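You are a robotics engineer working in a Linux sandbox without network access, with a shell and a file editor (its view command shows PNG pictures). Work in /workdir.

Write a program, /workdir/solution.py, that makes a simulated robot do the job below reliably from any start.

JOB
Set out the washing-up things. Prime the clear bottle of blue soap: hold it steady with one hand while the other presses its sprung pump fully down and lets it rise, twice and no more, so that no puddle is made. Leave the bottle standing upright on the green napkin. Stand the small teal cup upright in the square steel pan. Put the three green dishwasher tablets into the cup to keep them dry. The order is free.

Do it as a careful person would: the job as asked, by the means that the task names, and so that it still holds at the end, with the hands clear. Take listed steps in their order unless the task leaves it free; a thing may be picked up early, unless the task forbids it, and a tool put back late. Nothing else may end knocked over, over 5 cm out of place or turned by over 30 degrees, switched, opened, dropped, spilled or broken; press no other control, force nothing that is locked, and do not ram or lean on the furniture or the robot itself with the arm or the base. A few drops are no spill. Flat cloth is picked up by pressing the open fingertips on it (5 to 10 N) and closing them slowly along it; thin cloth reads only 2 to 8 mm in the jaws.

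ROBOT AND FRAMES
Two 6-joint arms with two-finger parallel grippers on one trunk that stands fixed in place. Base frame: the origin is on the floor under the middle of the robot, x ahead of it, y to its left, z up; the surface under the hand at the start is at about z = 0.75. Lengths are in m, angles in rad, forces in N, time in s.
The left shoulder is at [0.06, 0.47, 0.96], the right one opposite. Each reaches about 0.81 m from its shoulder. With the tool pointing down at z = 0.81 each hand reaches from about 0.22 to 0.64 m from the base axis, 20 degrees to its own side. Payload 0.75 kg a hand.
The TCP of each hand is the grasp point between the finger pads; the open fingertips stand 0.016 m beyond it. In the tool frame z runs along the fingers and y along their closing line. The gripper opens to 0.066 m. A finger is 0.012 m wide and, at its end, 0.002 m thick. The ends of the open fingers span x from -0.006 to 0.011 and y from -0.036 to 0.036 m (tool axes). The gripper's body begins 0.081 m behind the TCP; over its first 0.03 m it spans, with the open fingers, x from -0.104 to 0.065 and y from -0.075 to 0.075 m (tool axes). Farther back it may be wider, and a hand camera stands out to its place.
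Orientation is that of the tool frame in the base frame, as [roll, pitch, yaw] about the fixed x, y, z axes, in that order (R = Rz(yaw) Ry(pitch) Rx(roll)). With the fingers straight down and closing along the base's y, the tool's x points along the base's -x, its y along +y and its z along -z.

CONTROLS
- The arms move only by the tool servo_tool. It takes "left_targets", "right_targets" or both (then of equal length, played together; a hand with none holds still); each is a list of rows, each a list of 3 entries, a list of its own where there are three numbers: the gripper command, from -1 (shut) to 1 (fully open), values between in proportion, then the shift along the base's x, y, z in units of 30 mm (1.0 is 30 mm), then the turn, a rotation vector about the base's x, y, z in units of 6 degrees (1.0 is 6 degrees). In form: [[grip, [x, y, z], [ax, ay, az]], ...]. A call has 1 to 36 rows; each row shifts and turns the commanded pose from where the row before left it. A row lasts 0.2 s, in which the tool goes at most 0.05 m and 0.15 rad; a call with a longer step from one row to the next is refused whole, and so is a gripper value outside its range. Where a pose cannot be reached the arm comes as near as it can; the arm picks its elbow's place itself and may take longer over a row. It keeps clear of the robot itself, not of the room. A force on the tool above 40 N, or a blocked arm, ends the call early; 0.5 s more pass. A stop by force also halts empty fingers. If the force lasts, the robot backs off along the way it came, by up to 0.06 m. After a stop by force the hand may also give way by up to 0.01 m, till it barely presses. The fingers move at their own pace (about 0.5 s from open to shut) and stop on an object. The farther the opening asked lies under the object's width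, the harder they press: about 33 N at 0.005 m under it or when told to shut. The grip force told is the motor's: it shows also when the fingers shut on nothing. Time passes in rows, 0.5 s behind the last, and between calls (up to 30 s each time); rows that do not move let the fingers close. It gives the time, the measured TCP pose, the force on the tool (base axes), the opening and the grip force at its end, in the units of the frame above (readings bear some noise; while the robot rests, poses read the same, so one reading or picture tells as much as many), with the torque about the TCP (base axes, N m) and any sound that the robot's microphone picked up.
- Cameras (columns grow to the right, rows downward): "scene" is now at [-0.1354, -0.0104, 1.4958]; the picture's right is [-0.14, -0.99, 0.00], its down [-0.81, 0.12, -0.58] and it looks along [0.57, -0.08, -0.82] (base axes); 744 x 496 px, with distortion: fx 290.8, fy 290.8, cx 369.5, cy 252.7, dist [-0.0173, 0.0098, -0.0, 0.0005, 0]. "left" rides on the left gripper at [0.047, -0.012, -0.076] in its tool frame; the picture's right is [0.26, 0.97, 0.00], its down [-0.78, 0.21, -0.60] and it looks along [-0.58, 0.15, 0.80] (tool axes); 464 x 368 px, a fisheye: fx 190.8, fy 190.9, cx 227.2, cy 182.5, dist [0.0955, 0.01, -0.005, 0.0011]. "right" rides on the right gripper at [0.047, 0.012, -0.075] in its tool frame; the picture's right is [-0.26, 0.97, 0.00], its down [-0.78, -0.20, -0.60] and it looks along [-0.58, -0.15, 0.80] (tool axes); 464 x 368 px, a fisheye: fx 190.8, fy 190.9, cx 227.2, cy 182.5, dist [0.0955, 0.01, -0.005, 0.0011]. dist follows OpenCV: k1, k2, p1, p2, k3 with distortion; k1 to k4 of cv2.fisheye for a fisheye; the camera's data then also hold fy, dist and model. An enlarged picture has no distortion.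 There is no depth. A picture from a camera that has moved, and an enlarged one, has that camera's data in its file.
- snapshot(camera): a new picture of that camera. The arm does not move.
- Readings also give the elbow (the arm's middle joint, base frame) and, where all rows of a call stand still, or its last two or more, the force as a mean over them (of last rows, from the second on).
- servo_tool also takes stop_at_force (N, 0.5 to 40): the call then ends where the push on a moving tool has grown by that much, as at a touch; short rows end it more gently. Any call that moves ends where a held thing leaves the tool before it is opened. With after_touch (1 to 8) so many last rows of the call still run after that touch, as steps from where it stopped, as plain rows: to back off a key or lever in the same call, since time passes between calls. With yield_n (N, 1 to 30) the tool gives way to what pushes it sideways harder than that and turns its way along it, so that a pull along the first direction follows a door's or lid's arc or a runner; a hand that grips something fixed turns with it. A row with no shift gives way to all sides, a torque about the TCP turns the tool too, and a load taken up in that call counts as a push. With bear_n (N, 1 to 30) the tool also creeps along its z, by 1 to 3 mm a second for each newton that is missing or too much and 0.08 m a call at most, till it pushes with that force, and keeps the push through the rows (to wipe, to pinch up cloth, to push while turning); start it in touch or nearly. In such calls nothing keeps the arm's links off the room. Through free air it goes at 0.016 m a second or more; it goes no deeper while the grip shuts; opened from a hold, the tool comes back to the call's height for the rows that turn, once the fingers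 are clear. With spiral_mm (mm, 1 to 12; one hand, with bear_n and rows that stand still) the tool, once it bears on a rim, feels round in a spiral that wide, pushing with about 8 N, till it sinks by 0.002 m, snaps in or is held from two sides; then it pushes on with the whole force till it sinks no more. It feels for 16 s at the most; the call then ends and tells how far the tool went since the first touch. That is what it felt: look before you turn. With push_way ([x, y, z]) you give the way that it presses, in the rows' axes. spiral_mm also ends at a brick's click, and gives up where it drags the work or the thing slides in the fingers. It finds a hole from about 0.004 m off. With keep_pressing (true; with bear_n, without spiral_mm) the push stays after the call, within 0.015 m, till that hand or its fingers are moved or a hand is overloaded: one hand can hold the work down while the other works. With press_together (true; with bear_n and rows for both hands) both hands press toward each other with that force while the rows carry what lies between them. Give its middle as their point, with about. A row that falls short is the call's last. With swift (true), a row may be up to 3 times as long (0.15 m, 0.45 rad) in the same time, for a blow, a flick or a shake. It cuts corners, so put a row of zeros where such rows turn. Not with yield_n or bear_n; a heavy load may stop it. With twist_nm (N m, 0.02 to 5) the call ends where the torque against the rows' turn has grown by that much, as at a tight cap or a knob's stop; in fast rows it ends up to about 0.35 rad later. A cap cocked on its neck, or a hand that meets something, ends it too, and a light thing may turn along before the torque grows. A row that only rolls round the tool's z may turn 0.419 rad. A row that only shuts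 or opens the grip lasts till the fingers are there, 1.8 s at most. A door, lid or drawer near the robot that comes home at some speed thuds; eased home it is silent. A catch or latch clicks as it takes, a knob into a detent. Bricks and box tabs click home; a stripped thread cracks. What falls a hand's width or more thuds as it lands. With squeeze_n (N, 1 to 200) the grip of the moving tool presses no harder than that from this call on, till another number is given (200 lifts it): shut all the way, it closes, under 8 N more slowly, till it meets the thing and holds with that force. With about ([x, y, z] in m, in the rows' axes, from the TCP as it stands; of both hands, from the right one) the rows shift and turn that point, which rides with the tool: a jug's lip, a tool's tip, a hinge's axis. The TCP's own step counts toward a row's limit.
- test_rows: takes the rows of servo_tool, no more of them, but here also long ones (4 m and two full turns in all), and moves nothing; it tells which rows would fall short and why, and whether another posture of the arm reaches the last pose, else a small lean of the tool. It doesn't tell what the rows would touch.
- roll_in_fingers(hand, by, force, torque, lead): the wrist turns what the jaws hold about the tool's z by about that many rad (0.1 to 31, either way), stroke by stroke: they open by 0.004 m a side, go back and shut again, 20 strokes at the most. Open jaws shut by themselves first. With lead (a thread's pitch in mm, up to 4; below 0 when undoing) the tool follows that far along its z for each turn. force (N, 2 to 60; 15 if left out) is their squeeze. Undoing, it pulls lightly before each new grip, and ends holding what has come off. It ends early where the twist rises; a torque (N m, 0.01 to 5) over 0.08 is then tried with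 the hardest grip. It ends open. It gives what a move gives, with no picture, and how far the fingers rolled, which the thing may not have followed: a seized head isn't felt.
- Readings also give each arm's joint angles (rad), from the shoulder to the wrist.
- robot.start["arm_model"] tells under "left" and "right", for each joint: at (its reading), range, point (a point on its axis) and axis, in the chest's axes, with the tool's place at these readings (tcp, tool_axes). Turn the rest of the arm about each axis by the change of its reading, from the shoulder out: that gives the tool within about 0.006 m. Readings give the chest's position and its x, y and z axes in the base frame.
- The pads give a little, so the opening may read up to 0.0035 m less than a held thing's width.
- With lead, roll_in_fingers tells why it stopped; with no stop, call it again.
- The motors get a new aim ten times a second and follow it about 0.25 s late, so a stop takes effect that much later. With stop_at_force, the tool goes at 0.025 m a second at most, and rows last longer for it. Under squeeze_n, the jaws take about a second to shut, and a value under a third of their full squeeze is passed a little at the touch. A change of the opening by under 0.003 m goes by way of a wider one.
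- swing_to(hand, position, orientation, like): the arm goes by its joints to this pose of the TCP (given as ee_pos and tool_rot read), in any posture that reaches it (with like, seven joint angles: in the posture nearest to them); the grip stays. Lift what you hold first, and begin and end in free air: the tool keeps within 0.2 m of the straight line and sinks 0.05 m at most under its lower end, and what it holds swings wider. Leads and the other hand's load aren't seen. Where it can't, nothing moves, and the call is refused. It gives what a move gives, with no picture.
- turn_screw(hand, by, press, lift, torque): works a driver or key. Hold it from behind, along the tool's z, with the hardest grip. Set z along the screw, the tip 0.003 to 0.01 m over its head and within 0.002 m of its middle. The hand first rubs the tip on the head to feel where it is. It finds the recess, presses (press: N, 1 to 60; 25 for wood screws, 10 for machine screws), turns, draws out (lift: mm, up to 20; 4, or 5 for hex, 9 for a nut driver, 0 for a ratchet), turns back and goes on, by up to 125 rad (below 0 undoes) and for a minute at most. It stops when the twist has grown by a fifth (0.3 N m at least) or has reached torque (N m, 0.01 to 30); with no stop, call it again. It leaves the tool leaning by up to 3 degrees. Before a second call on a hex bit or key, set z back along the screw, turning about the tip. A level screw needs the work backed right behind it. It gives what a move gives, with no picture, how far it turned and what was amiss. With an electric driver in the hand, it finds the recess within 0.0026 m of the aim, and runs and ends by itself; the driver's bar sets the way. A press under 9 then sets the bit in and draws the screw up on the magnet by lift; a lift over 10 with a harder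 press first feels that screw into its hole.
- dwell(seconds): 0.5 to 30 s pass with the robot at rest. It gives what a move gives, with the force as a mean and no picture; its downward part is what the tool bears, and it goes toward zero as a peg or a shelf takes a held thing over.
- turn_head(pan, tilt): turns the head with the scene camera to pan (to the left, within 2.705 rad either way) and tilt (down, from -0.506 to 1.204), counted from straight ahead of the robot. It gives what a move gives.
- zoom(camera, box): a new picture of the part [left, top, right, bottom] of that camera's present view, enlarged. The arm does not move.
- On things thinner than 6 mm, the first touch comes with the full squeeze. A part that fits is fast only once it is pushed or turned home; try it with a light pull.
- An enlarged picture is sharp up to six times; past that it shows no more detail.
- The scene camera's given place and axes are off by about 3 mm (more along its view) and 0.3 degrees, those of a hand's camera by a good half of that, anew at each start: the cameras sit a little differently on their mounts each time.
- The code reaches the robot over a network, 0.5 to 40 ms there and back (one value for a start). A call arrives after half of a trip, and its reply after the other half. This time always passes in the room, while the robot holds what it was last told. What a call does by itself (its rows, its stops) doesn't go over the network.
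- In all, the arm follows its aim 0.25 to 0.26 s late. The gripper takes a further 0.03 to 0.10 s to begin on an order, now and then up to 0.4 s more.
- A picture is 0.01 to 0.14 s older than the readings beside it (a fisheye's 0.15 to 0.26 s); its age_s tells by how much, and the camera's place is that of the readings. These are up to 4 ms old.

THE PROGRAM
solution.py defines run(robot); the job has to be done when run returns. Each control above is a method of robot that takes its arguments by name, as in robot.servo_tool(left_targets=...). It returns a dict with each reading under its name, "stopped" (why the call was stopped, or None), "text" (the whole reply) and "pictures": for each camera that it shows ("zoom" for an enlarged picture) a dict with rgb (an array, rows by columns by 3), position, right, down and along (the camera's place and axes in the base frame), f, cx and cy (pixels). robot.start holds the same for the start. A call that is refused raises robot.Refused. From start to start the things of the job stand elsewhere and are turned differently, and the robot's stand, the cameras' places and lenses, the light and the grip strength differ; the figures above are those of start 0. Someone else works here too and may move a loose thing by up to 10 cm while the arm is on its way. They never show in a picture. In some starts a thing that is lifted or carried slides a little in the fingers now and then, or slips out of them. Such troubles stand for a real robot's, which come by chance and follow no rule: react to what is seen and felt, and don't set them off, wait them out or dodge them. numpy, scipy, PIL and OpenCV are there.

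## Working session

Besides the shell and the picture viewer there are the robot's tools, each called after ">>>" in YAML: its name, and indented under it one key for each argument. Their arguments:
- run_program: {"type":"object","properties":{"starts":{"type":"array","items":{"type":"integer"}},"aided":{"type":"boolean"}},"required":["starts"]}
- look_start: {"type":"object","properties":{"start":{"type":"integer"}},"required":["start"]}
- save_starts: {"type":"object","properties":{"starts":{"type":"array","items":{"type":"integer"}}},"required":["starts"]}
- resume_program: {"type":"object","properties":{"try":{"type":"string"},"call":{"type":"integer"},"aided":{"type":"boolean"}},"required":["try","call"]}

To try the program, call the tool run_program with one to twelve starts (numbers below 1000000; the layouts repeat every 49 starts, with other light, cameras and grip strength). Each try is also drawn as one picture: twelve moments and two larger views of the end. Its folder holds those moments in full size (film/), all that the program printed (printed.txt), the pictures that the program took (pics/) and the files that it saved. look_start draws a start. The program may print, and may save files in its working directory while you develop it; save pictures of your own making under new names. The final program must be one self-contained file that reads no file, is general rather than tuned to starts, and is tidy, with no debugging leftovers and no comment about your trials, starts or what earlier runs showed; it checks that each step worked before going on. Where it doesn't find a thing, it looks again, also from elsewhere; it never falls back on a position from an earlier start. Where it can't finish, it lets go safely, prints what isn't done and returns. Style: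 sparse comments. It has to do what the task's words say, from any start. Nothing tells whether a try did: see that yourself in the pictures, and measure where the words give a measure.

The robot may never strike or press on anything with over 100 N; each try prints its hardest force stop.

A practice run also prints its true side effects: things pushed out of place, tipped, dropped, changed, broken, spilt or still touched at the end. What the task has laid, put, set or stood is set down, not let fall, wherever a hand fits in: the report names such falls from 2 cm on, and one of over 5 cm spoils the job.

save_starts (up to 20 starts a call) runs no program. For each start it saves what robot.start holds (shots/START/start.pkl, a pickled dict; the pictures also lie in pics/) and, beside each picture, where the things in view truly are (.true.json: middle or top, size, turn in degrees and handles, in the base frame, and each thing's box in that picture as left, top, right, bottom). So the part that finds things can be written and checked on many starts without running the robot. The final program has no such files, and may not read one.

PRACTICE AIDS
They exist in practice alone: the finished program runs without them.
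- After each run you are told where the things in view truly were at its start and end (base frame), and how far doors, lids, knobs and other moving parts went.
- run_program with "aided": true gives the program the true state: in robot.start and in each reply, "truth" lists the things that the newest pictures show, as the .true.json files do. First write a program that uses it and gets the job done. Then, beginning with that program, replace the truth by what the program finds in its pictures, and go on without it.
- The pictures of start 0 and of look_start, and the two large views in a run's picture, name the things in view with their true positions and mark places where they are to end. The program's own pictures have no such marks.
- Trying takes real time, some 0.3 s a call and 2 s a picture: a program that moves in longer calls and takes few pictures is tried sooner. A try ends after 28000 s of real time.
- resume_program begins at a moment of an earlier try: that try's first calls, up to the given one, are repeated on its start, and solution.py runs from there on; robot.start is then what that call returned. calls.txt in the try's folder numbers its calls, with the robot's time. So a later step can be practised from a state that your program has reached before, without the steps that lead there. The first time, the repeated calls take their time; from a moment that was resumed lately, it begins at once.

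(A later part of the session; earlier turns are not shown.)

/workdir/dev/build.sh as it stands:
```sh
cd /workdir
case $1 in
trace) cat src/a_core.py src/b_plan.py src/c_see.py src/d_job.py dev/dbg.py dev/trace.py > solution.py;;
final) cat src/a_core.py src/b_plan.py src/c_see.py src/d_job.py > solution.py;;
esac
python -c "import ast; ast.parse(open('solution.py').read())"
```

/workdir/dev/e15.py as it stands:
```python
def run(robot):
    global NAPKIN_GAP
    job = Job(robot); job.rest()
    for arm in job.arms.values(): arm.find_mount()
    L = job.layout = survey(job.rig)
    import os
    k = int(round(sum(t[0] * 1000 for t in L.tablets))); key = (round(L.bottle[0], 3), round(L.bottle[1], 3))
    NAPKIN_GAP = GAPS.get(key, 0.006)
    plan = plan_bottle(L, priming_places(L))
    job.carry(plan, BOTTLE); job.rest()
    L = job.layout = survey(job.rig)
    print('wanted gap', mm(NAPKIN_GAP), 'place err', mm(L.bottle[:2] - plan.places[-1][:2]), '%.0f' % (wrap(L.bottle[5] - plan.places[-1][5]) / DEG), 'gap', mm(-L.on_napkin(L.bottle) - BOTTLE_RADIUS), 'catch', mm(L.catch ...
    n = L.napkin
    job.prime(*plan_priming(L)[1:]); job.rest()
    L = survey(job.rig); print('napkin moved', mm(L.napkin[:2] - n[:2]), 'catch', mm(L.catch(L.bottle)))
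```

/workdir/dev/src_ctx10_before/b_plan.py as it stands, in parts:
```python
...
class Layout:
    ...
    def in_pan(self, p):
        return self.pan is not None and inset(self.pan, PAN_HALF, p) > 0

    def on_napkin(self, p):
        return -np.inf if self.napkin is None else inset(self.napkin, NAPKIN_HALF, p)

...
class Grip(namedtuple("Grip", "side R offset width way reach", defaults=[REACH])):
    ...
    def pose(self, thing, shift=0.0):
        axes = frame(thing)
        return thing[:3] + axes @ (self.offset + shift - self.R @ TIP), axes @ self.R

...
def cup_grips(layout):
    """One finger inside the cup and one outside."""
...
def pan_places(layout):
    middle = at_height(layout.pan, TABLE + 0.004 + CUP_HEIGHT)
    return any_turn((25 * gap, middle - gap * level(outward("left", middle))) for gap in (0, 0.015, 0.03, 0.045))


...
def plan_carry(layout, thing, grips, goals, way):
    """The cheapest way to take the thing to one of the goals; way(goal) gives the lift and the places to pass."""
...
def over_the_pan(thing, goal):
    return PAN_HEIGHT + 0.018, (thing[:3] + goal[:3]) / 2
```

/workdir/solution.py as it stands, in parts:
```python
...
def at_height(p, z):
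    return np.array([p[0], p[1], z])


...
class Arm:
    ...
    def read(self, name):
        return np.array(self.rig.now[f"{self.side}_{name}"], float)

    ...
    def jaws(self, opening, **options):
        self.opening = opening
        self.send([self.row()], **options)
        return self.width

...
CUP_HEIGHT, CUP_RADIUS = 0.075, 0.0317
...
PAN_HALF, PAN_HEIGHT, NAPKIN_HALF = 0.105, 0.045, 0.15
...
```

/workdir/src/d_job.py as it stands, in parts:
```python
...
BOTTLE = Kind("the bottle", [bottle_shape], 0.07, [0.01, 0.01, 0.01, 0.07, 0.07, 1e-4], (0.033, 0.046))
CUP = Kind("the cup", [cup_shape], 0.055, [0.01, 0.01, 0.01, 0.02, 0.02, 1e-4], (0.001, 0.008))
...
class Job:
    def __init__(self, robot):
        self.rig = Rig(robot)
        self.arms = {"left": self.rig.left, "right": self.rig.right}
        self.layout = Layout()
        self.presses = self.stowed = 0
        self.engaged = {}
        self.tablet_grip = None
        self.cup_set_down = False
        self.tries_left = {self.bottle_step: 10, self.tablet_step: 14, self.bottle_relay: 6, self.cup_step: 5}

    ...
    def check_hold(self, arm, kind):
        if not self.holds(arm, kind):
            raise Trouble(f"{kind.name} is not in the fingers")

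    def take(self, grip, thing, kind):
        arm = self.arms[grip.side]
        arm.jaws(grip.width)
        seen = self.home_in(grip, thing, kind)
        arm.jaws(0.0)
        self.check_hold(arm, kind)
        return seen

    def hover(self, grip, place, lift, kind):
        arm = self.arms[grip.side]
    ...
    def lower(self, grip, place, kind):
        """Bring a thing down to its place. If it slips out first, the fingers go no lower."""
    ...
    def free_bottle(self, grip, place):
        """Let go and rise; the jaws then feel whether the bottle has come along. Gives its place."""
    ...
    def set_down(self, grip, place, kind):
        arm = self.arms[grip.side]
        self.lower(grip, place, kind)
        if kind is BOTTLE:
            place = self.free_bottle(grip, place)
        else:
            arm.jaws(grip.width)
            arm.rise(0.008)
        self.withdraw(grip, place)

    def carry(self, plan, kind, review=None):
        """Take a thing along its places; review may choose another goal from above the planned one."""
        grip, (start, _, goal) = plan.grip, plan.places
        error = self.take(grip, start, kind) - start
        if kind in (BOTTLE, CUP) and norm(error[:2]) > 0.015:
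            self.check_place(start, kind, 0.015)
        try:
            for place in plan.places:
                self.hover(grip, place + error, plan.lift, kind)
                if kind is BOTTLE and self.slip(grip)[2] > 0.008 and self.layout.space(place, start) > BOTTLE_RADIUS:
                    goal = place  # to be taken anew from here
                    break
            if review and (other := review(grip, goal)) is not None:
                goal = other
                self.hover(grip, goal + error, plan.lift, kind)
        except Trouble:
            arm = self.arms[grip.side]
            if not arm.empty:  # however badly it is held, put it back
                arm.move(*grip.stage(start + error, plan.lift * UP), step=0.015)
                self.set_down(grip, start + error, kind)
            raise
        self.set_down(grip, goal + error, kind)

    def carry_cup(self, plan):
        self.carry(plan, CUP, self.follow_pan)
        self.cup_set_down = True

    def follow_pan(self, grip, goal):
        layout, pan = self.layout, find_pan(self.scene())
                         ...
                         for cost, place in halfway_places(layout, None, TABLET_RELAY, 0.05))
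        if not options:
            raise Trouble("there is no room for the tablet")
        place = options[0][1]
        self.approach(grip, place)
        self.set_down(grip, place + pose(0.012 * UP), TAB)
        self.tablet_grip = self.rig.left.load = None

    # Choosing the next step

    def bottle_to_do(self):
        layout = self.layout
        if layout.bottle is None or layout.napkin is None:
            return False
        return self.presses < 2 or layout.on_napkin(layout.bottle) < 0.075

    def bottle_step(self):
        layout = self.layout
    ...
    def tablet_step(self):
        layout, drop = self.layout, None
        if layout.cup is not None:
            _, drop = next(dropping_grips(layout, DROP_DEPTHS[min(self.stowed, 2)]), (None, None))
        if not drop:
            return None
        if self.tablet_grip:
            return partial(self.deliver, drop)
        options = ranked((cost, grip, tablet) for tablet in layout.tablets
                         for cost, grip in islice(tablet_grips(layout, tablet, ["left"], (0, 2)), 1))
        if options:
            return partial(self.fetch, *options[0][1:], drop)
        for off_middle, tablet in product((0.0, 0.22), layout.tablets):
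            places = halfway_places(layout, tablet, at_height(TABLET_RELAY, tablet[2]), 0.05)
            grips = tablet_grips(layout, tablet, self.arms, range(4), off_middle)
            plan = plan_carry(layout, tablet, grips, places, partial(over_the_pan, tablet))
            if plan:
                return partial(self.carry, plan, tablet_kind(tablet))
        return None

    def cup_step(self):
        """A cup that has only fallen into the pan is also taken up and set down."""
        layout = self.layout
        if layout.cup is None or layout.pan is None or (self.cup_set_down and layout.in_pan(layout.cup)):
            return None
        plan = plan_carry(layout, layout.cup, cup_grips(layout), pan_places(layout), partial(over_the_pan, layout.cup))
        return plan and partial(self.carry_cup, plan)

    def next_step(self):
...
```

```bash
cd /workdir; cat src/b_plan.py
```

```text
# ---------------------------------------------------------------- planning

def block(low, high):
    axes = [np.linspace(a, b, int((b - a) / 0.02) + 2) for a, b in zip(low, high)]
    return np.stack(np.meshgrid(*axes), -1).reshape(-1, 3)


# Near full stretch the joints' friction reads as a large force, the more so under a load.
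REACH, LOADED_REACH, EASY_REACH = 0.592, 0.575, 0.555
NAPKIN_GAP = 0.002
THINGS = ("bottle", "cup", "pan", "napkin")
HAND_BODY = np.vstack([block([-0.022, -0.075, -0.111], [0.022, 0.075, -0.081]),
                       block([-0.104, -0.025, -0.111], [-0.03, 0.025, -0.081]),
                       block([-0.125, -0.035, -0.2], [0.035, 0.035, -0.125]),
                       block([0.03, -0.027, -0.095], [0.065, 0.027, -0.06])])


@lru_cache(maxsize=None)
def fingers(width):
    return np.vstack([finger(width, sign, *np.arange(0, 0.09, 0.007)) for sign in (1, -1)])


def hand(p, R, width=OPEN):
    return np.vstack([fingers(round(width, 3)), HAND_BODY]) @ R.T + p


def forearm(side, p, R):
    q = inverse(side, p, R, 1)
    back = -about(2, MIRROR[side] * q[0]) @ about(1, q[1] + q[2]) @ UP
    return p - HAND * R[:, 2] + np.outer(np.linspace(0, FOREARM, 11), back)


def posture(side, p, R, limit=REACH):
    """How hard a pose is to hold, and the easiest joint angles for it; None when out of reach."""
    reach, options = stretch(side, p, R), []
    for bend in (1, -1) if reach < limit else ():
        q = inverse(side, p, R, bend)
        margin = min(*(q - JOINT_LOW), *(JOINT_HIGH - q), abs(q[4]) - 0.25)
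        if margin > 0.02:
            cramp = 3 * max(0, 0.5 - margin) + 30 * max(0, 0.12 - margin)
            options.append((max(0, reach - 0.53) / 0.02 + cramp + 0.05 * norm(q[3:]), q))
    return min(options, key=lambda option: option[0], default=None)


def outward(side, p):
    return bearing(p[:3] - SHOULDER[side])


def within_reach(side, p, R, limit=REACH):
    while stretch(side, p, R) > limit and norm((p - SHOULDER[side])[:2]) > 0.3:
        p = p - 0.001 * level(outward(side, p))
    return p, R


def post_gap(points, centre, radius, top):
    return np.maximum(np.hypot(*(points[:, :2] - centre[:2]).T) - radius, points[:, 2] - top)


def nozzle_gap(points, bottle, down=0.0):
    x, y, z = ((points - bottle[:3]) @ about(2, bottle[5])).T
    return np.sqrt((x - np.clip(x, 0.02, 0.058)) ** 2 + y ** 2 + (z - np.clip(z, 0.038 - down, 0.038)) ** 2) - 0.0055


class Layout:
    """Poses of the things, None for one that is not in sight, and the attitudes of hands that have failed."""

    def __init__(self):
        self.bottle = self.cup = self.pan = self.napkin = None
        self.tablets, self.clutter, self.failures = [], [], []

    def clearance(self, points, skip=None):
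        """The least distance from the points to the robot's own deck and to all things but one."""
        gaps = [np.maximum(points[:, 0] - 0.15, points[:, 2] - 0.835)]
        gaps += [post_gap(points, middle, radius, TABLE + 0.01) for middle, radius in self.clutter]
        if self.bottle is not None and self.bottle is not skip:
            gaps += [post_gap(points, self.bottle, BOTTLE_RADIUS, self.bottle[2] + BOTTLE_TOP),
                     post_gap(points, self.bottle, 0.021, self.bottle[2] + PUMP_TOP), nozzle_gap(points, self.bottle)]
        if self.cup is not None and self.cup is not skip:
            gaps.append(post_gap(points, self.cup, CUP_RADIUS, self.cup[2]))
        if self.pan is not None:
            inside = np.abs((points - self.pan[:3]) @ about(2, self.pan[5]))[:, :2].max(1)
            gaps.append(np.maximum(np.abs(inside - PAN_HALF + 0.008) - 0.008, points[:, 2] - self.pan[2]))
        for tablet in self.tablets:
            if tablet is not skip:
                local = (points - tablet[:3]) @ about(2, tablet[5])
                gaps.append(np.maximum((np.abs(local[:, :2]) - tablet_size(tablet)[:2] / 2).max(1), local[:, 2]))
        return min(gap.min() for gap in gaps)

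    def room(self, side, p, R, width, skip=None):
        """Clearance of a hand and its forearm; only the fingers may come near the table."""
        return min(self.clearance(hand(p, R, width), skip), self.clearance(forearm(side, p, R), skip) - 0.04,
                   (HAND_BODY @ R[2]).min() + p[2] - TABLE - 0.006)

    def passable(self, side, stops, width, skip):
        """Whether a hand can go straight from pose to pose, within its joints' ranges and clear of things."""
        start = posture(side, *stops[0])
        if start is None:
            return False
        q = start[1]
        for (p0, R0), (p1, R1) in zip(stops, stops[1:]):
            spin = turn_of(R1 @ R0.T)
            count = int(max(norm(p1 - p0) / 0.025, norm(spin) / 0.15)) + 1
            for t in np.arange(1, count + 1) / count:
                p, R = p0 + t * (p1 - p0), turn(t * spin) @ R0
                q, before = inverse(side, p, R, np.sign(q[4])), q
                if (stretch(side, p, R) > 0.597 or np.abs(q - before).max() > 0.7 or abs(q[4]) < 0.2
                        or (q < JOINT_LOW).any() or (q > JOINT_HIGH).any()
                        or self.room(side, p, R, width, skip) < 0.002):
                    return False
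        return True

    def in_pan(self, p):
        return self.pan is not None and inset(self.pan, PAN_HALF, p) > 0

    def on_napkin(self, p):
        return -np.inf if self.napkin is None else inset(self.napkin, NAPKIN_HALF, p)

    def space(self, p, skip):
        """How far round a place on the table nothing stands or lies."""
        return self.clearance(at_height(p, TABLE)[None], skip)

    def ready_to_prime(self):
        """The soap will land on bare napkin, while the bottle is off the cloth, which would ruck up under a push."""
        drip = self.bottle[:3] + SPOUT * level(self.bottle[5])
        return (min(self.on_napkin(drip), self.space(drip, self.bottle)) > 0.012
                and self.on_napkin(self.bottle) < 0.01 - BOTTLE_RADIUS)


def inset(square, half, p):
    return half - np.abs((p[:3] - square[:3]) @ about(2, square[5]))[:2].max()


def grid(middle, half, step):
    steps = np.arange(-half, half + 1e-6, step)
    return [np.array([middle[0] + x, middle[1] + y, middle[2]]) for x, y in product(steps, steps)]


def from_above(*heights):
    return tuple(height * UP for height in heights)


class Grip(namedtuple("Grip", "side R offset width way reach", defaults=[REACH])):
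    """In a thing's own axes: a hand's attitude, the place of its fingertips and the stages of its way there."""

    def pose(self, thing, shift=0.0):
        axes = frame(thing)
        return thing[:3] + axes @ (self.offset + shift - self.R @ TIP), axes @ self.R

    def stage(self, thing, shift):
        limit = np.clip(stretch(self.side, *self.pose(thing)), 0.56, 0.596)
        return within_reach(self.side, *self.pose(thing, shift), limit)

    def cost(self, layout, thing, margin, skip=None):
        """Strain and tightness of this grip, infinite if it cannot be had."""
        p, R = self.pose(thing)
        strain = posture(self.side, p, R, self.reach)
        room = layout.room(self.side, p, R, self.width, thing if skip is None else skip) if strain else -1
        if room < margin:
            return np.inf
        failures = sum(side == self.side and norm(R - tried) < 0.5 for side, tried in layout.failures)
        return strain[0] + 100 * max(0, 0.02 - room) + failures

    def approachable(self, layout, thing):
        stops = [self.pose(thing)] + [self.stage(thing, shift) for shift in self.way[::-1]]
        return layout.passable(self.side, stops, self.width, thing)

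    def nozzle_gap(self, shifts, width, down=0.0):
        return min(nozzle_gap(hand(*self.pose(np.zeros(6), shift), width), np.zeros(6), down).min() for shift in shifts)


def ranked(options):
    """The options whose first entry, the cost, is finite, cheapest first."""
    return sorted((option for option in options if np.isfinite(option[0])), key=lambda option: option[0])


def workable(layout, thing, options):
    return ((cost, grip) for cost, grip in ranked(options) if grip.approachable(layout, thing))


def holding_grips(layout, side):
    """The bottle is wider than the jaws, so the open fingers steady it by bearing on both sides of its shoulder."""
    bottle, options = layout.bottle, []
    for aside in range(-65, 66, 5):
        azimuth = outward(side, bottle) - bottle[5] + aside * DEG
        back = -level(azimuth)
        way = (0.07 * back + 0.05 * UP, 0.02 * back + 0.025 * UP, 0.004 * back + 0.009 * UP)
        grip = Grip(side, tool(azimuth, 27 * DEG, np.pi), (BOTTLE_TOP + 0.006) * UP + 0.008 * back, 0.06, way)
        gap = grip.nozzle_gap((0.006 * back, -0.008 * back, *way[1:]), grip.width, STROKE)
        if gap > 0.004:
            cost = grip.cost(layout, bottle, 0.012) + abs(abs(aside) - 25) * DEG + 300 * max(0, 0.012 - gap)
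            options.append((cost, grip))
    return workable(layout, bottle, options)


def pushing_grips(layout, side):
    """The shut fingertips on the middle of the pump."""
    bottle, options = layout.bottle, []
    for aside, pitch in product(range(-45, 46, 15), (35, 45, 55, 65)):
        R = tool(outward(side, bottle) - bottle[5] + aside * DEG, pitch * DEG)
        grip = Grip(side, R, (PUMP_TOP + 0.008) * UP, 0.0, from_above(0.065, 0.032, 0.013))
        if grip.nozzle_gap([0.0], 0.0) > 0.004:
            options.append((grip.cost(layout, bottle, 0.012) + (abs(aside) + 2 * abs(pitch - 55)) * DEG, grip))
    return workable(layout, bottle, options)


def plan_priming(layout):
    """The cost and the grips of the best pair of hands that keep apart."""
    bottle, pairs = layout.bottle, [(np.inf, None, None)]
    for holder, presser in (("right", "left"), ("left", "right")):
        holds = [(cost, hold, cKDTree(hand(*hold.pose(bottle), hold.width)))
                 for cost, hold in holding_grips(layout, holder)]
        for push_cost, push in pushing_grips(layout, presser) if holds else ():
            points = hand(*push.pose(bottle, -0.01 * UP), 0.0)
            for cost, hold, body in holds:
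                apart = body.query(points[points[:, 2] > bottle[2] + 0.065])[0].min()
                if apart > 0.028:
                    pairs.append((cost + push_cost + 100 * max(0, 0.05 - apart), hold, push))
    return min(pairs, key=lambda pair: pair[0])


def bottle_grips(layout, side, reach):
    """The fingers take the pump's head from two sides, their tips so low that they cannot work the pump."""
    bottle, options = layout.bottle, []
    for azimuth, pitch in product(np.radians(range(0, 360, 10)), np.radians(range(30, 151, 10))):
        height = BOTTLE_TOP + 0.005 + 0.005 * abs(np.cos(pitch))
        offset = height * UP + (0.033 - height) / np.tan(pitch) * level(azimuth)
        grip = Grip(side, tool(azimuth, pitch), offset, 0.06, from_above(0.085, 0.05, 0.025, 0.01), reach)
        cost = grip.cost(layout, bottle, 0.012) + 1.5 * abs(pitch - 80 * DEG)
        if np.isfinite(cost):
            p, R = grip.pose(bottle)
            gap = min(grip.nozzle_gap([0.0], 0.038), grip.nozzle_gap([0.0], 0.05),
                      grip.nozzle_gap(from_above(0, 0.012, 0.024), grip.width))
            if gap > 0.004 and layout.clearance(HAND_BODY @ R.T + p) > 0.01:
                options.append((cost + 300 * max(0, 0.012 - gap), grip))
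    return workable(layout, bottle, options)


def tablet_grips(layout, tablet, sides, quarters, off_middle=0.0):
    """Grips across a tablet's width (even quarters) or length, if need be a little askew or toward its near end."""
    options, size, tips = [], tablet_size(tablet), (-45, *range(-40, 41, 10), 45)
    for side, quarter, askew, tip, gap in product(sides, quarters, (0, 10, -10, 20, -20), tips, (0.018, 0.012)):
        R, depth = tool((90 * quarter + askew) * DEG, (90 + tip) * DEG), size[2] / 2 - 0.001
        width = size[1 - quarter % 2] + gap + 0.004 * bool(askew)
        offset = off_middle * np.sign(tip) * size * level(90 * quarter * DEG) - depth * UP
        grip = Grip(side, R, offset, width, from_above(*(depth + np.array([0.078, 0.038, 0.02, 0.006]))))
        cost = grip.cost(layout, tablet, 0.001 if off_middle else 0.004)
        options.append((cost + 0.04 * abs(tip) + 0.15 * abs(askew) + (gap < 0.015), grip))
    return workable(layout, tablet, options)


def dropping_grips(layout, depth):
    """The left hand's fingertips, with a tablet between them, this deep in the cup."""
    way, options = from_above(*(depth + np.array([0.065, 0.04, 0.022, 0.004]))), []
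    for angle, tip in product(range(0, 360, 20), (0, -10, -20)):
        grip = Grip("left", tool(angle * DEG, (90 + tip) * DEG), -depth * UP, TABLET[1], way)
        options.append((grip.cost(layout, layout.cup, 0.012) + 0.1 * abs(tip), grip))
    return workable(layout, layout.cup, options)


def cup_grips(layout):
    """One finger inside the cup and one outside."""
    options = []
    for angle, tip, inner in product(range(0, 360, 20), (0, 10, -10, 20, -20, 30), (1, -1)):
        offset = inner * (CUP_RADIUS - 0.002) * level((angle + 90) * DEG) - 0.014 * UP
        R = tool(angle * DEG, (90 + tip) * DEG)
        grip = Grip("left", R, offset, 0.02, from_above(0.08, 0.045, 0.022), LOADED_REACH)
        options.append((grip.cost(layout, layout.cup, 0.01) + 0.075 * abs(tip), grip))
    return workable(layout, layout.cup, options)


def room_round(layout, p):
    """How far round a point, at its height, there is nothing but the bottle."""
    for radius in np.arange(0.03, 0.065, 0.002):
        if layout.clearance(ring(radius, 0) + p, layout.bottle) < 0.001:
            return radius
    return 0.065


def bottle_way(layout, goal):
    """The bottle's shortest low way to the goal: how high to lift it, and a place to pass."""
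    start, goal = at_height(layout.bottle, TABLE), at_height(goal, TABLE)
    sideways = level(bearing(goal - start) + np.pi / 2)
    vias = [start + share * (goal - start) + aside * sideways
            for aside in (0, 0.03, -0.03, 0.06, -0.06, 0.1, -0.1) for share in (0.5, 0.25, 0.0, -0.15)]
    for lift in (0.025, 0.04):
        low = (lift - 0.02) * UP
        need = min(BOTTLE_RADIUS + 0.02, room_round(layout, start + low) - 0.002)
        for via in vias:
            way = np.vstack([np.linspace(start, via, 12), np.linspace(via, goal, 20)])
            if all(room_round(layout, p + low) > need for p in way):
                return lift, via
    return CUP_HEIGHT + 0.02, vias[0]


def priming_places(layout):
    """Poses for the bottle beside the napkin, in reach of both arms, with the nozzle over the cloth."""
    places, trial = [], copy(layout)
    for quarter, along in product(range(4), np.arange(-0.125, 0.126, 0.025)):
        yaw = layout.napkin[5] + quarter * np.pi / 2
        p = layout.napkin[:3] - (NAPKIN_HALF + BOTTLE_RADIUS + NAPKIN_GAP) * level(yaw) + along * level(yaw + np.pi / 2)
        trial.bottle = pose(at_height(p, TABLE + COLLAR_Z), yaw)
        if norm((p - SHOULDER["left"])[:2]) < 0.78 and layout.space(p, layout.bottle) > BOTTLE_RADIUS + 0.015 \
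                and layout.space(p + SPOUT * level(yaw), layout.bottle) > 0.025:
            places.append((0.5 * plan_priming(trial)[0] + 20 * max(0, abs(along) - 0.1), trial.bottle))
    return ranked(places)


def any_turn(places):
    return [(cost, pose(p, yaw)) for cost, p in places for yaw in np.radians(range(0, 360, 20))]


def napkin_places(layout):
    middle = at_height(layout.napkin, TABLE + COLLAR_Z)
    places = [(30 * norm(p - middle), p) for p in grid(middle, 0.06, 0.02)
              if layout.on_napkin(p) > 0.095 and layout.space(p, layout.bottle) > BOTTLE_RADIUS + 0.015]
    return any_turn(ranked(places)[:9])


def halfway_places(layout, thing, middle, radius):
    """Free places near a point, off the napkin if possible, for handing a thing on or taking a new grip."""
    places = [(20 * norm(p - middle) + 3 * (layout.on_napkin(p) > 0.015 - radius), p) for p in grid(middle, 0.12, 0.03)
              if not layout.in_pan(p) and layout.space(p, thing) > radius]
    return any_turn(ranked(places)[:5])


def pan_places(layout):
    middle = at_height(layout.pan, TABLE + 0.004 + CUP_HEIGHT)
    return any_turn((25 * gap, middle - gap * level(outward("left", middle))) for gap in (0, 0.015, 0.03, 0.045))


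Carry = namedtuple("Carry", "cost grip lift places")


def plan_carry(layout, thing, grips, goals, way):
    """The cheapest way to take the thing to one of the goals; way(goal) gives the lift and the places to pass."""
    options, ways = [], {}
    for (grip_cost, grip), (goal_cost, goal) in product(islice(grips, 120), goals):
        angle = wrap(goal[5] - thing[5])
        strain = posture(grip.side, *grip.pose(goal), grip.reach)
        if strain:
            options.append((grip_cost + goal_cost + strain[0] + 0.5 * abs(angle), grip, goal, angle))
    for cost, grip, goal, angle in ranked(options)[:300]:
        if np.isfinite(grip.cost(layout, goal, 0.006, thing)):
            if tuple(goal[:2]) not in ways:
                ways[tuple(goal[:2])] = way(goal)
            lift, via = ways[tuple(goal[:2])]
            places = [thing, pose(at_height(via, goal[2]), thing[5] + angle / 2), goal]
            stops = [grip.pose(thing)] + [grip.stage(place, lift * UP) for place in places]
            if layout.passable(grip.side, stops, grip.width, thing):
                return Carry(cost, grip, lift, places)
    return None


def plan_bottle(layout, goals, reach=EASY_REACH):
    carries = (plan_carry(layout, layout.bottle, bottle_grips(layout, side, reach), goals, partial(bottle_way, layout))
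               for side in ("right", "left"))
    return min(filter(None, carries), key=lambda carry: carry.cost, default=None)


def over_the_pan(thing, goal):
    return PAN_HEIGHT + 0.018, (thing[:3] + goal[:3]) / 2
```

```bash
cd /workdir; cat src/c_see.py; cat dev/trace.py dev/resume.py dev/x2.py dev/dbg.py
```

```text
# ---------------------------------------------------------------- finding the things

CELL = 0.002
CELLS = np.moveaxis(np.mgrid[0.17:0.8:CELL, -0.54:0.5:CELL, 0:1][..., 0], 0, -1)
WORK_AREA = np.array([[x, y, TABLE] for x in (0.19, 0.8) for y in (-0.47, 0.45)])
STANDING = [0.01, 0.01, 0.001, 1e-4, 1e-4, 0.1]
WOOD = np.array([1.25, 1, 0.88], np.float32)


def balance(view):
    """Take out the colour cast, going by the wood of the table."""
    uv = view.project(CELLS[::8, ::8].reshape(-1, 3) + TABLE * UP)
    x, y = uv[view.shows(uv)].astype(int).T
    colours = view.rgb[y, x]
    redness = colours[:, 0] / (colours.sum(1) + 30)
    wood = np.median(colours[redness > np.median(redness)], 0)
    view.rgb *= WOOD * wood[1] / wood


def hsv(view):
    return cv2.split(cv2.cvtColor(cv2.GaussianBlur(view.rgb, (0, 0), 0.7), cv2.COLOR_RGB2HSV))


def tinted(view, low, high, least):
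    hue, saturation, _ = hsv(view)
    return (hue > low) & (hue < high) & (saturation > least)


def top_view(view, mask, z):
    """A mask of the picture as seen from straight above, true for what lies at the height z."""
    uv = view.project(CELLS.reshape(-1, 3) + z * UP).reshape(len(CELLS), -1, 2)
    return cv2.remap(np.float32(mask & ~view.hidden), np.float32(uv), None, cv2.INTER_LINEAR)


def best_patch(view, mask, z, half_length, half_width, rim=1):
    """Score and pose of the rectangle at the height z, or of its rim, that the mask fills best and no farther."""
    plan, best = top_view(view, mask, z), (0, None)
    span = int(1.5 * half_length / CELL) + 8
    x, y = np.mgrid[-span:span + 1, -span:span + 1] * CELL
    for yaw in np.radians(range(0, 90 if half_length == half_width else 180, 4)):
        c, s = np.cos(yaw), np.sin(yaw)
        beyond = np.maximum(np.abs(c * x + s * y) - half_length, np.abs(c * y - s * x) - half_width)
        inside, border = (beyond < 0) & (beyond > -rim), (beyond > 0.003) & (beyond < 0.012)
        score = cv2.filter2D(plan, -1, inside / inside.sum() - border / border.sum(), borderType=cv2.BORDER_CONSTANT)
        if score.max() > best[0]:
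            best = (score.max(), pose(CELLS.reshape(-1, 3)[score.argmax()] + z * UP, yaw))
    return best


def settle(view, shape, x, reach):
    """Fit a thing that stands upright at a known height; None if too little of its outline shows."""
    shifted = view.project(x[:3] + search(view, shape(x), reach)[0])
    x, quality = fit(view, shape, pose(view.on_plane(shifted, x[2])[0], x[5]), STANDING, (6, 4, 3, 2))
    return pose(x[:3], x[5]) if quality > 0.4 else None


def nozzle_yaw(view, bottle):
    white, yaws, scores = view.feature("white"), np.radians(range(360)), []
    for yaw in yaws:
        axis = bottle[:3] + np.outer(np.linspace(0.036, 0.057, 12), level(yaw)) + 0.038 * UP
        aside = np.cross(level(yaw), axis[0] - view.position)
        aside *= 0.0075 / norm(aside)
        middle, *sides = (sample(white, view.project(axis + k * aside)) for k in (0, 1, -1))
        scores.append(np.sort(middle)[1] + sum(np.clip(middle - side, -0.1, 0.1).mean() for side in sides))
    return yaws[gaussian_filter1d(scores, 2, mode="wrap").argmax()]


def find_bottle(view):
    score, x = best_patch(view, tinted(view, 215, 265, 0.25), TABLE + 0.035, 0.04, 0.04)
    bottle = settle(view, bottle_shape, pose(at_height(x, TABLE + COLLAR_Z)), 0.035) if score > 0.2 else None
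    return None if bottle is None else pose(bottle[:3], nozzle_yaw(view, bottle))


def find_cup(view):
    """The cup if it stands upright; a lying one can have the same outline, but not the dark mouth on top."""
    score, x = best_patch(view, tinted(view, 155, 200, 0.4), TABLE + CUP_HEIGHT / 2, 0.035, 0.035)
    cup = settle(view, cup_shape, pose(at_height(x, TABLE + CUP_HEIGHT)), 0.025) if score > 0.3 else None
    return None if cup is None or settle(view, mouth_shape, cup, 0.01) is None else cup


def find_pan(view):
    white = view.feature("white")
    shiny = white > cv2.GaussianBlur(white, (0, 0), 8) + 0.05
    score, x = best_patch(view, shiny, TABLE + PAN_HEIGHT, PAN_HALF, PAN_HALF, rim=0.007)
    return settle(view, pan_shape, x, 0.01) if score > 0.3 else None


def find_napkin(view):
    """A rucked napkin has no square outline; the square that covers it best stands for it."""
    score, x = best_patch(view, tinted(view, 85, 160, 0.15), TABLE, NAPKIN_HALF, NAPKIN_HALF)
    if score < 0.4:
        return None
    exact = settle(view, napkin_shape, x, 0.01)
    return x if exact is None else exact


def hide_thing(view, parts):
    for part in parts:
        view.hide(part.points)


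def hide_tablet(view, tablet):
    view.hidden |= view.covered(box_shape(tablet_size(tablet), None, tablet)[0].points, 1)


def upset_tablet(view, layers, near):
    """Try a tablet's green and white layers in all the ways it can lie; its pose, unless green side up fits best."""
    uv, span, best = view.project(near)[0], int(view.pixels(0.028, near)), (-np.inf,)
    seen = np.dstack([cv2.getRectSubPix(np.float32(np.where(view.hidden, 0.5, layer)), (3 * span + 1,) * 2, uv)
                      for layer in layers])
    for size, sign, yaw in product(TABLET_SIZES, (1, -1), np.radians(range(0, 180, 10))):
        R, across, usual = about(2, yaw), np.eye(3)[size.argmin()], size is TABLET and sign == 1
        middle, drawn = at_height(near, TABLE + size[2] / 2), np.zeros((2 * span + 1, 2 * span + 1, 2), np.float32)
        offset = view.project(middle)[0] - span
        corners = np.array(list(product((-0.5, 0.5), repeat=3))) * size * (1 - across / 2)
        for side in sorted((sign, -sign), key=lambda side: side * (view.position - middle) @ R @ across):
            layer = view.project(middle + (corners + side * size * across / 4) @ R.T) - offset
            cv2.fillConvexPoly(drawn, cv2.convexHull(np.int32(16 * layer)), (1, 0) if side == sign else (0, 1), shift=4)
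        _, overlap, _, (x, y) = cv2.minMaxLoc(cv2.matchTemplate(seen, drawn, cv2.TM_CCORR))
        gain = (2 * overlap - drawn.sum()) * (1 + 0.15 * usual)
        if gain > best[0]:
            shares = (seen[y:y + len(drawn), x:x + len(drawn)] * drawn).sum((0, 1)) / (drawn.sum((0, 1)) + 1)
            top = at_height(view.on_plane(uv + (x, y) - span / 2, middle[2])[0], TABLE + size[2])
            best = (gain, None if usual or shares.min() < 0.6 else pose(top, yaw))
    return best[1]


def find_tablets(view, layout, expected):
    """Tablets are green on top, lighter than the napkin, and white below; one that fell may lie on any side."""
    _, saturation, value = hsv(view)
    green = tinted(view, 85, 160, 0.08)
    napkin = np.zeros_like(green) if layout.napkin is None else view.covered(napkin_shape(layout.napkin)[0].points)
    cloth = np.percentile(value[napkin & green], 90) if (napkin & green).sum() > 500 else 100
    green &= ~napkin | (value > 1.1 * cloth)
    paleness = np.uint8(np.clip(view.rgb.min(2), 0, 255))
    white = ~green & (saturation < 0.2) & (paleness > 1.15 * cv2.medianBlur(paleness, 61) + 6)
    tablets = []
    for mask, most, clearly_green in ((green & (value > 0.77 * cloth), 3, True), (green | white, expected, False)):
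        for _ in range(5):
            score, tablet = best_patch(view, mask, TABLE + TABLET[2], *TABLET[:2] / 2)
            if score < 0.5 or len(tablets) >= most:
                break
            upset = upset_tablet(view, (green, white), tablet[:3])
            if upset is not None or clearly_green:
                tablets.append(tablet if upset is None else upset)
                hide_tablet(view, tablets[-1])
            mask &= ~view.covered(tablet_shape(tablet)[0].points, 1)
    return tablets


def find_clutter(view, napkin):
    """Middle and radius of whatever else lies on the napkin; a thin streak is only a fold."""
    within = np.abs((CELLS + TABLE * UP - napkin[:3]) @ frame(napkin)).max(2) < NAPKIN_HALF - 0.008
    other = within & (top_view(view, ~tinted(view, 85, 160, 0.15), TABLE) > 0.8)
    count, labels = cv2.connectedComponents(cv2.dilate(np.uint8(other), np.ones((7, 7))))
    spots = [np.float32(CELLS[other & (labels == label), :2]) for label in range(1, count)]
    circles = [(*cv2.minEnclosingCircle(spot), len(spot)) for spot in spots if len(spot) > 20]
    return [(at_height(middle, TABLE), radius + 0.01) for middle, radius, cells in circles
            if cells > 0.5 * (radius / CELL) ** 2]


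def read_layout(view, loose_tablets):
    layout = Layout()
    balance(view)
    layout.bottle, layout.cup = find_bottle(view), find_cup(view)
    if layout.bottle is not None:
        hide_thing(view, bottle_shape(layout.bottle) + placed([Part(drum(BOTTLE_RADIUS, -COLLAR_Z, 0))], layout.bottle))
    if layout.cup is not None:
        hide_thing(view, cup_shape(layout.cup))
    layout.pan, layout.napkin = find_pan(view), find_napkin(view)
    layout.tablets = find_tablets(view, layout, loose_tablets)
    for tablet in layout.tablets:
        hide_thing(view, box_shape(tablet_size(tablet), None, tablet))
    if layout.napkin is not None:
        layout.clutter = find_clutter(view, layout.napkin)
    return layout


def complete(layout, view, loose_tablets):
    """Add what is missing from a hand camera's view, shifted as the nearest thing that both layouts share."""
    other = read_layout(view, loose_tablets)
    shared = [(getattr(layout, name), getattr(other, name)) for name in THINGS]
    shared = [(known, seen) for known, seen in shared if known is not None and seen is not None]

    def shifted(x):
        known, seen = min(shared, key=lambda pair: norm(pair[1][:2] - x[:2]), default=(x, x))
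        return x + pose(at_height(known - seen, 0))

    for name in THINGS:
        if getattr(layout, name) is None and getattr(other, name) is not None:
            setattr(layout, name, shifted(getattr(other, name)))
    for tablet in map(shifted, other.tablets):
        if len(layout.tablets) < loose_tablets and all(norm(tablet[:2] - known[:2]) > 0.04 for known in layout.tablets):
            layout.tablets.append(tablet)


# ---- dev only: trace to a file
import builtins as _b
_LOG = open('trace.txt', 'w')
def log(*a):
    _b.print(*a, file=_LOG, flush=True)
def print(*a):
    _b.print(*a); log(*a)
def _nm(shape): return getattr(shape, '__name__', None) and shape.__name__[:3] or 'box' + shape.args[1][:1]
_locate0 = locate
_fit = fit
_FITS = []
def fit(*a, **k):
    r = _fit(*a, **k); _FITS.append(r); return r
def _locate(view, shape, x0, sigma, reach):
    _FITS.clear(); _locate0(view, shape, x0, sigma, reach)
    return max(_FITS, key=lambda r: r[1])
_RIG = []
def locate(view, shape, x0, sigma, reach):
    x, q = _locate(view, shape, x0, sigma, reach)
    log(f'  d{_N[0] + 1:03d} see', _nm(shape), 'jump', mm(x[:3] - x0[:3]), 'lean/yaw', np.round((x[3:6] - np.r_[0, 0, x0[5]]) / DEG, 1), 'RETRY%d' % len(_FITS) * (len(_FITS) > 1), 'q %.2f' % q)
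    shot(view, shape(x), _nm(shape))
    return x if q > 0.5 else None
_LAST = {}
def _tr(full=False):
    out = []
    for t in _RIG[0].now.get('truth', []):
        s = None
        if t['name'] in ('hand soap bottle', 'brush cup', 'dishwasher tablet', 'cake pan', 'bunch of keys'):
            s = t['name'].split()[-1][:3] + ' %.0f %.0f %.0f t%s' % (t['centre'][0] * 1e3, t['centre'][1] * 1e3, t['foot_top_z'][0] * 1e3, t.get('tilt'))
        if t['name'] == 'hand soap pump': s = 'pump %.1f' % abs(t['now'] * 1e3)
        if t['name'] == 'green napkin': s = 'nap %.0f %.0f %.2f' % (t['centre'][0] * 1e3, t['centre'][1] * 1e3, t['lies_open'])
        if s: out.append(s)
    new = [s for s in out if full or s not in _LAST.get('all', [])]
    _LAST['all'] = (out + _LAST.get('all', []))[:60]
    return '; '.join(new)
def _wrap(cls, name, after):
    f = getattr(cls, name)
    def g(self, *a, **k):
        t0 = _RIG[0].now['time'] if _RIG else 0
        r = f(self, *a, **k)
        after(self, r, a, k, t0)
        return r
    setattr(cls, name, g)
_wrap(Rig, '__init__', lambda s, r, a, k, t0: _RIG.append(s))
def _call(s, r, a, k, t0):
    _LAST['n'] = _LAST.get('n', 0) + 1
    if r.get('stopped'): print('STOP call', _LAST['n'], r['stopped'][:70])
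    for arm in (s.left, s.right):
        if 'left_force' in r and norm(arm.read('force')) > 33: log('   HIGHF', a[0], 'c%d' % _LAST['n'], arm.side, arm.read('force'), 'stretch %.3f' % stretch(arm.side, arm.p, arm.R))
    snd = [l for l in r.get('text', '').splitlines() if 'thud' in l or 'heard' in l or 'sound' in l.lower()]
    if snd: log('   SOUND call', _LAST['n'], snd)
_wrap(Rig, 'call', _call)
for _n in ('press', 'rise', 'jaws'):
    _wrap(Arm, _n, lambda s, r, a, k, t0, _n=_n: log(f' {s.side[0]} {_n}{np.round(a, 3).tolist()} c{_LAST["n"]} p', mm(s.p), 'w', mm(s.width), 'g', s.read('gripper_force'), 'F', s.read('force'), '|', _tr()))
_wrap(Arm, 'go', lambda s, r, a, k, t0: log(f' {s.side[0]} go c{_LAST["n"]} off', mm(s.p - a[0]), 'w', mm(s.width), '|', _tr()))
_wrap(Job, 'hover', lambda s, r, a, k, t0: log('  HOVER off', mm(s.arms[a[0].side].p - a[0].stage(a[1], a[2] * UP)[0]), 'stretch %.3f' % stretch(a[0].side, s.arms[a[0].side].p, s.arms[a[0].side].R), 'dt %.1f' % (s.rig.now['time'] - t0)))
_wrap(Job, 'pump', lambda s, r, a, k, t0: log('  pump depth', mm(r[6]), 'tips', mm((a[0].p + a[0].R @ TIP - r[:3]) @ frame(r) @ about(2, bearing(a[0].R[:, 2]) - r[5])), 'Fh', a[0].read('force'), _tr()))
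def _final(s, r, a, k, t0):
    grip, kind = a[0], a[2]; arm = s.arms[grip.side]
    x, q = _locate(arm.look(r[:3], kind.radius + 0.012), kind.shapes[0], r[:6], kind.sigma, 0.012)
    log('  FINAL', kind.name[4:7], 'err', mm((arm.p - grip.pose(x)[0]) @ about(2, bearing(arm.R[:, 1]) - np.pi / 2)), 'q %.2f' % q, 'pitch %.0f' % np.degrees(np.arcsin(-arm.R[2, 2])), 'stretch %.3f' % stretch(arm.side, arm.p, arm.R))
_wrap(Job, 'home_in', _final)
def _inhand(s, r, a, k, t0):
    grip, place, lift, kind = a; arm = s.arms[grip.side]
    if kind is BOTTLE: return
    F = arm.R @ grip.R.T
    yaw = bearing(F[:, 0]); lean = turn_of(F @ about(2, -yaw))
    x0 = np.r_[arm.p + arm.R @ TIP - F @ grip.offset, lean[:2], yaw]
    view = arm.look(x0[:3], kind.radius + 0.012)
    x, q = _locate(view, kind.shapes[0], x0, kind.sigma, 0.012)
    shot(view, kind.shapes[0](x), 'inhand')
    log(f'  d{_N[0]:03d} INHAND', kind.name[4:7], mm(x[:3] - x0[:3]), 'lean', np.round((x[3:5] - x0[3:5]) / DEG, 1), 'q %.2f' % q, _tr())
_wrap(Job, 'hover', _inhand)
_read_layout = read_layout
def read_layout(view, n):
    _N[0] += 1
    _pk.dump((_RIG[0].now['pictures']['zoom'], _RIG[0].now.get('truth', [])), open(f's{_N[0]:03d}.pkl', 'wb'))
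    L = _read_layout(view, n)
    f = lambda x: None if x is None else '%.0f %.0f %.0f' % (x[0] * 1e3, x[1] * 1e3, x[5] / DEG)
    log(f'SURVEY s{_N[0]:03d}', {n[:3]: f(getattr(L, n)) for n in THINGS}, [f(t) + ' h%.0f' % (1e3 * (t[2] - TABLE)) for t in L.tablets], [(mm(m[:2]).tolist(), round(r * 1e3)) for m, r in L.clutter],
        'gap %.1f' % (1e3 * (-L.on_napkin(L.bottle) - BOTTLE_RADIUS)) if L.bottle is not None and L.napkin is not None else '')
    log('   truth', _tr(True))
    return L
for _n in ('prime', 'carry', 'fetch', 'deliver', 'lay_down'):
    def _before(name):
        f = getattr(Job, name)
        def g(self, *a, **k):
            more = f'{a[1].name} {a[0].grip.side} lift {a[0].lift} to {mm(a[0].places[2][:2])} turn {(a[0].places[2][5] - a[0].places[0][5]) / DEG:.0f}' if name == 'carry' else ''
            log(name.upper(), 't=%.0f' % self.rig.now['time'], 'call', _LAST['n'], more); return f(self, *a, **k)
        setattr(Job, name, g)
    _before(_n)

_settle = settle
def settle(view, shape, x, reach):
    r = _settle(view, shape, x, reach)
    if reach == 0.05: log('  PLACE', _nm(shape), None if r is None else mm(r[:2] - x[:2]))
    return r
_wrap(Job, 'slip', lambda s, r, a, k, t0: log('  SLIDE', mm(r), 'c%d' % _LAST['n'], 'z', mm(s.arms[a[0].side].p[2]), 'w', mm(s.arms[a[0].side].width), '|', _tr()))
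def _dump_slip(s, r, a, k, t0):
    arm = s.arms[a[0].side]
    _pk.dump(dict(pic=s.rig.now['pictures']['zoom'], p=arm.p, R=arm.R, width=arm.width, mount=arm.mount, grip=tuple(a[0]), truth=s.rig.now.get('truth', []), result=r), open('slip%03d.pkl' % _LAST['n'], 'wb'))
_wrap(Job, 'slip', _dump_slip)


def run(robot):
    start = dict(robot.dwell(seconds=0.5)); start['pictures'] = {}
    for cam in ('scene', 'left', 'right'):
        start['pictures'][cam] = robot.snapshot(camera=cam)['pictures'][cam]
    class Proxy:
        def __getattr__(s, n): return start if n == 'start' else getattr(robot, n)
    job = Job(Proxy())
    job.presses, job.stowed = PRESSES, STOWED
    SETUP(job)
    job.run()

PRESSES, STOWED = 2, 3
def SETUP(job):
    arm = job.rig.left
    arm.jaws(0.02); job.rig.call('dwell', seconds=1); arm.rise(0.03)
    job.scene(); print('after drop', _tr(True))


# ---- dev only
import pickle as _pk
np.set_printoptions(precision=1, suppress=True, linewidth=200)
_N = [0]
def shot(view, parts, name):
    im = np.ascontiguousarray(view.rgb[:, :, ::-1]).astype(np.uint8)
    for part in parts:
        hull = cv2.convexHull(view.project(part.points).astype(np.float32))[:, 0]
        cv2.polylines(im, [np.round(hull * 16).astype(np.int32)], True, (0, 0, 255) if part.feature else (0, 255, 255), 1, cv2.LINE_AA, 4)
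    _N[0] += 1
    cv2.imwrite(f'd{_N[0]:03d}_{name}.jpg', im)
def truth(rig, name):
    return [t for t in rig.now.get('truth', []) if t['name'] == name]
def mm(v): return np.round(np.asarray(v) * 1000, 1)
```

```bash
cd /workdir; cp -r src dev/src_ctx11_before
python - <<'EOF'
import re
p='src/d_job.py'; s=open(p).read()
def rep(a,b):
    global s
    assert s.count(a)==1,(a,s.count(a))
    s=s.replace(a,b)
rep("        self.cup_set_down = False\n","        self.not_set_down = set()\n")
rep("""        arm.jaws(0.0)
        self.check_hold(arm, kind)
        return seen
""","""        arm.jaws(0.0)
        self.check_hold(arm, kind)
        self.not_set_down.add(kind.name)
        return seen
""")
rep("""        self.lower(grip, place, kind)
        if kind is BOTTLE:
            place = self.free_bottle(grip, place)
""","""        self.lower(grip, place, kind)
        if not arm.empty:
            self.not_set_down.discard(kind.name)
        if kind is BOTTLE:
            place = self.free_bottle(grip, place)
""")
rep("grip, (start, _, goal) = plan.grip, plan.places","grip, start, goal = plan.grip, plan.places[0], plan.places[-1]")
rep("""    def carry_cup(self, plan):
        self.carry(plan, CUP, self.follow_pan)
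        self.cup_set_down = True

""","")
rep("return self.presses < 2 or layout.on_napkin(layout.bottle) < 0.075","return self.presses < 2 or layout.on_napkin(layout.bottle) < 0.075 or BOTTLE.name in self.not_set_down")
rep("places, partial(over_the_pan, tablet))","places, over_the_pan)")
rep('''        """A cup that has only fallen into the pan is also taken up and set down."""
        layout = self.layout
        if layout.cup is None or layout.pan is None or (self.cup_set_down and layout.in_pan(layout.cup)):
            return None
        plan = plan_carry(layout, layout.cup, cup_grips(layout), pan_places(layout), partial(over_the_pan, layout.cup))
        return plan and partial(self.carry_cup, plan)
''','''        layout, cup = self.layout, self.layout.cup
        if cup is None or layout.pan is None or (layout.in_pan(cup) and CUP.name not in self.not_set_down):
            return None
        plan = plan_carry(layout, cup, cup_grips(layout), pan_places(layout), over_the_pan)
        return plan and partial(self.carry, plan, CUP, self.follow_pan)
''')
rep("    # Choosing the next step\n","    # Choosing the next step; a thing that has slipped out is taken up anew, even if it fell on its place\n")
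open(p,'w').write(s)

p='src/b_plan.py'; s=open(p).read()
rep("                return lift, via\n    return CUP_HEIGHT + 0.02, vias[0]","                return lift, [via]\n    return CUP_HEIGHT + 0.02, vias[:1]")
rep("""            lift, via = ways[tuple(goal[:2])]
            places = [thing, pose(at_height(via, goal[2]), thing[5] + angle / 2), goal]
""","""            lift, vias = ways[tuple(goal[:2])]
            places = [thing, *(pose(at_height(via, goal[2]), thing[5] + angle / 2) for via in vias), goal]
""")
rep("""def over_the_pan(thing, goal):
    return PAN_HEIGHT + 0.018, (thing[:3] + goal[:3]) / 2""","""def over_the_pan(goal):
    return PAN_HEIGHT + 0.018, []""")
open(p,'w').write(s)
p='dev/trace.py'; s=open(p).read()
s=s.replace("places[2]","places[-1]")
open(p,'w').write(s)
EOF
sh dev/build.sh trace; awk 'length>120' src/*.py; cat dev/resume.py >> solution.py; cat >> solution.py <<'EOF'

PRESSES, STOWED = 2, 3
def SETUP(job): pass
EOF
ls runs | tail -20; tail -30 runs/098_start5023/calls.txt
```

```text
097_start5005
097_start5006
097_start5007
097_start5008
097_start5009
097_start5010
097_start5011
098_start5012
098_start5013
098_start5014
098_start5015
098_start5016
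098_start5017
098_start5018
098_start5019
098_start5020
098_start5021
098_start5022
098_start5023
099_start5022
235 248.0 s zoom
236 248.9 s servo_tool
237 248.9 s zoom
238 249.9 s servo_tool
239 251.2 s servo_tool
240 252.2 s servo_tool
241 253.5 s servo_tool
242 254.4 s servo_tool
243 255.8 s swing_to
244 255.9 s zoom
245 259.1 s servo_tool
246 260.4 s swing_to
247 261.7 s swing_to
248 262.6 s servo_tool
249 262.6 s zoom
250 263.8 s servo_tool
251 263.8 s zoom
252 265.0 s servo_tool
253 265.0 s zoom
254 266.2 s servo_tool
255 267.1 s servo_tool
256 268.6 s servo_tool
257 270.4 s servo_tool
258 271.7 s servo_tool
259 272.6 s servo_tool
260 273.7 s servo_tool
261 275.1 s servo_tool
262 276.4 s swing_to
263 277.7 s swing_to
264 277.7 s zoom
```

>>> resume_program:
  try: "098_start5023"
  call: 263

```text
start 5023: the program ran to its end; ended at 292 s after 13 calls; force stops 0; side effects: brush cup tipped; brush cup was dropped, not set down; brush cup was let fall 5 cm into its place; picture: runs/100_start5023/film.png
truly, at the start (base frame, m): hand soap bottle middle [0.431, 0.033, 0.828], turned -92.0 degrees; hand soap pump middle [0.427, 0.033, 0.928], slid to -0.0 (shut 0.0, open 0.013); green napkin middle [0.52, -0.21, 0.75], its own corners [[0.647, -0.041, 0.75], [0.35, -0.083, 0.75], [0.392, -0.38, 0.75], [0.689, -0.338, 0.75]], 100% lying open; brush cup middle [0.4, 0.3, 0.788], turned 180.0 degrees; cakepan top [0.55, 0.19, 0.754], turned 180.0 degrees; dishwasher tablet middle [0.33, 0.093, 0.758], turned -27.0 degrees; dishwasher tablet middle [0.26, 0.143, 0.758], turned -127.0 degrees; dishwasher tablet middle [0.345, 0.166, 0.758], turned 82.0 degrees; bunch of keys middle [0.4, -0.23, 0.754], turned -150.0 degrees; cake pan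 middle [0.55, 0.19, 0.772], turned 180.0 degrees
truly, at the end (base frame, m): hand soap bottle middle [0.514, -0.21, 0.829], turned 11.0 degrees; hand soap pump middle [0.514, -0.214, 0.929], slid to -0.0 (shut 0.0, open 0.013); green napkin middle [0.52, -0.21, 0.75], its own corners [[0.647, -0.041, 0.75], [0.35, -0.083, 0.75], [0.392, -0.379, 0.75], [0.689, -0.338, 0.75]], 100% lying open; brush cup middle [0.52, 0.247, 0.783], turned 96.0 degrees; cakepan top [0.55, 0.19, 0.754], turned 180.0 degrees; dishwasher tablet middle [0.607, 0.246, 0.762], turned -71.0 degrees; bunch of keys middle [0.4, -0.23, 0.754], turned -150.0 degrees
truly, parts that move: hand soap pump slides from 0 (shut) to 13 (open) mm: -0 at the start, -0 to 13 on the way, -0 at the end
Not done: the cup does not stand in the pan; the cup was not found.
```

```bash
cd /workdir; sh dev/build.sh final; awk 'length>120' solution.py; python -m pyflakes solution.py 2>&1 | head; wc solution.py; cp solution.py dev/final_101.py
```

```text
python3.13: No module named pyflakes
 1575  8873 71880 solution.py
```

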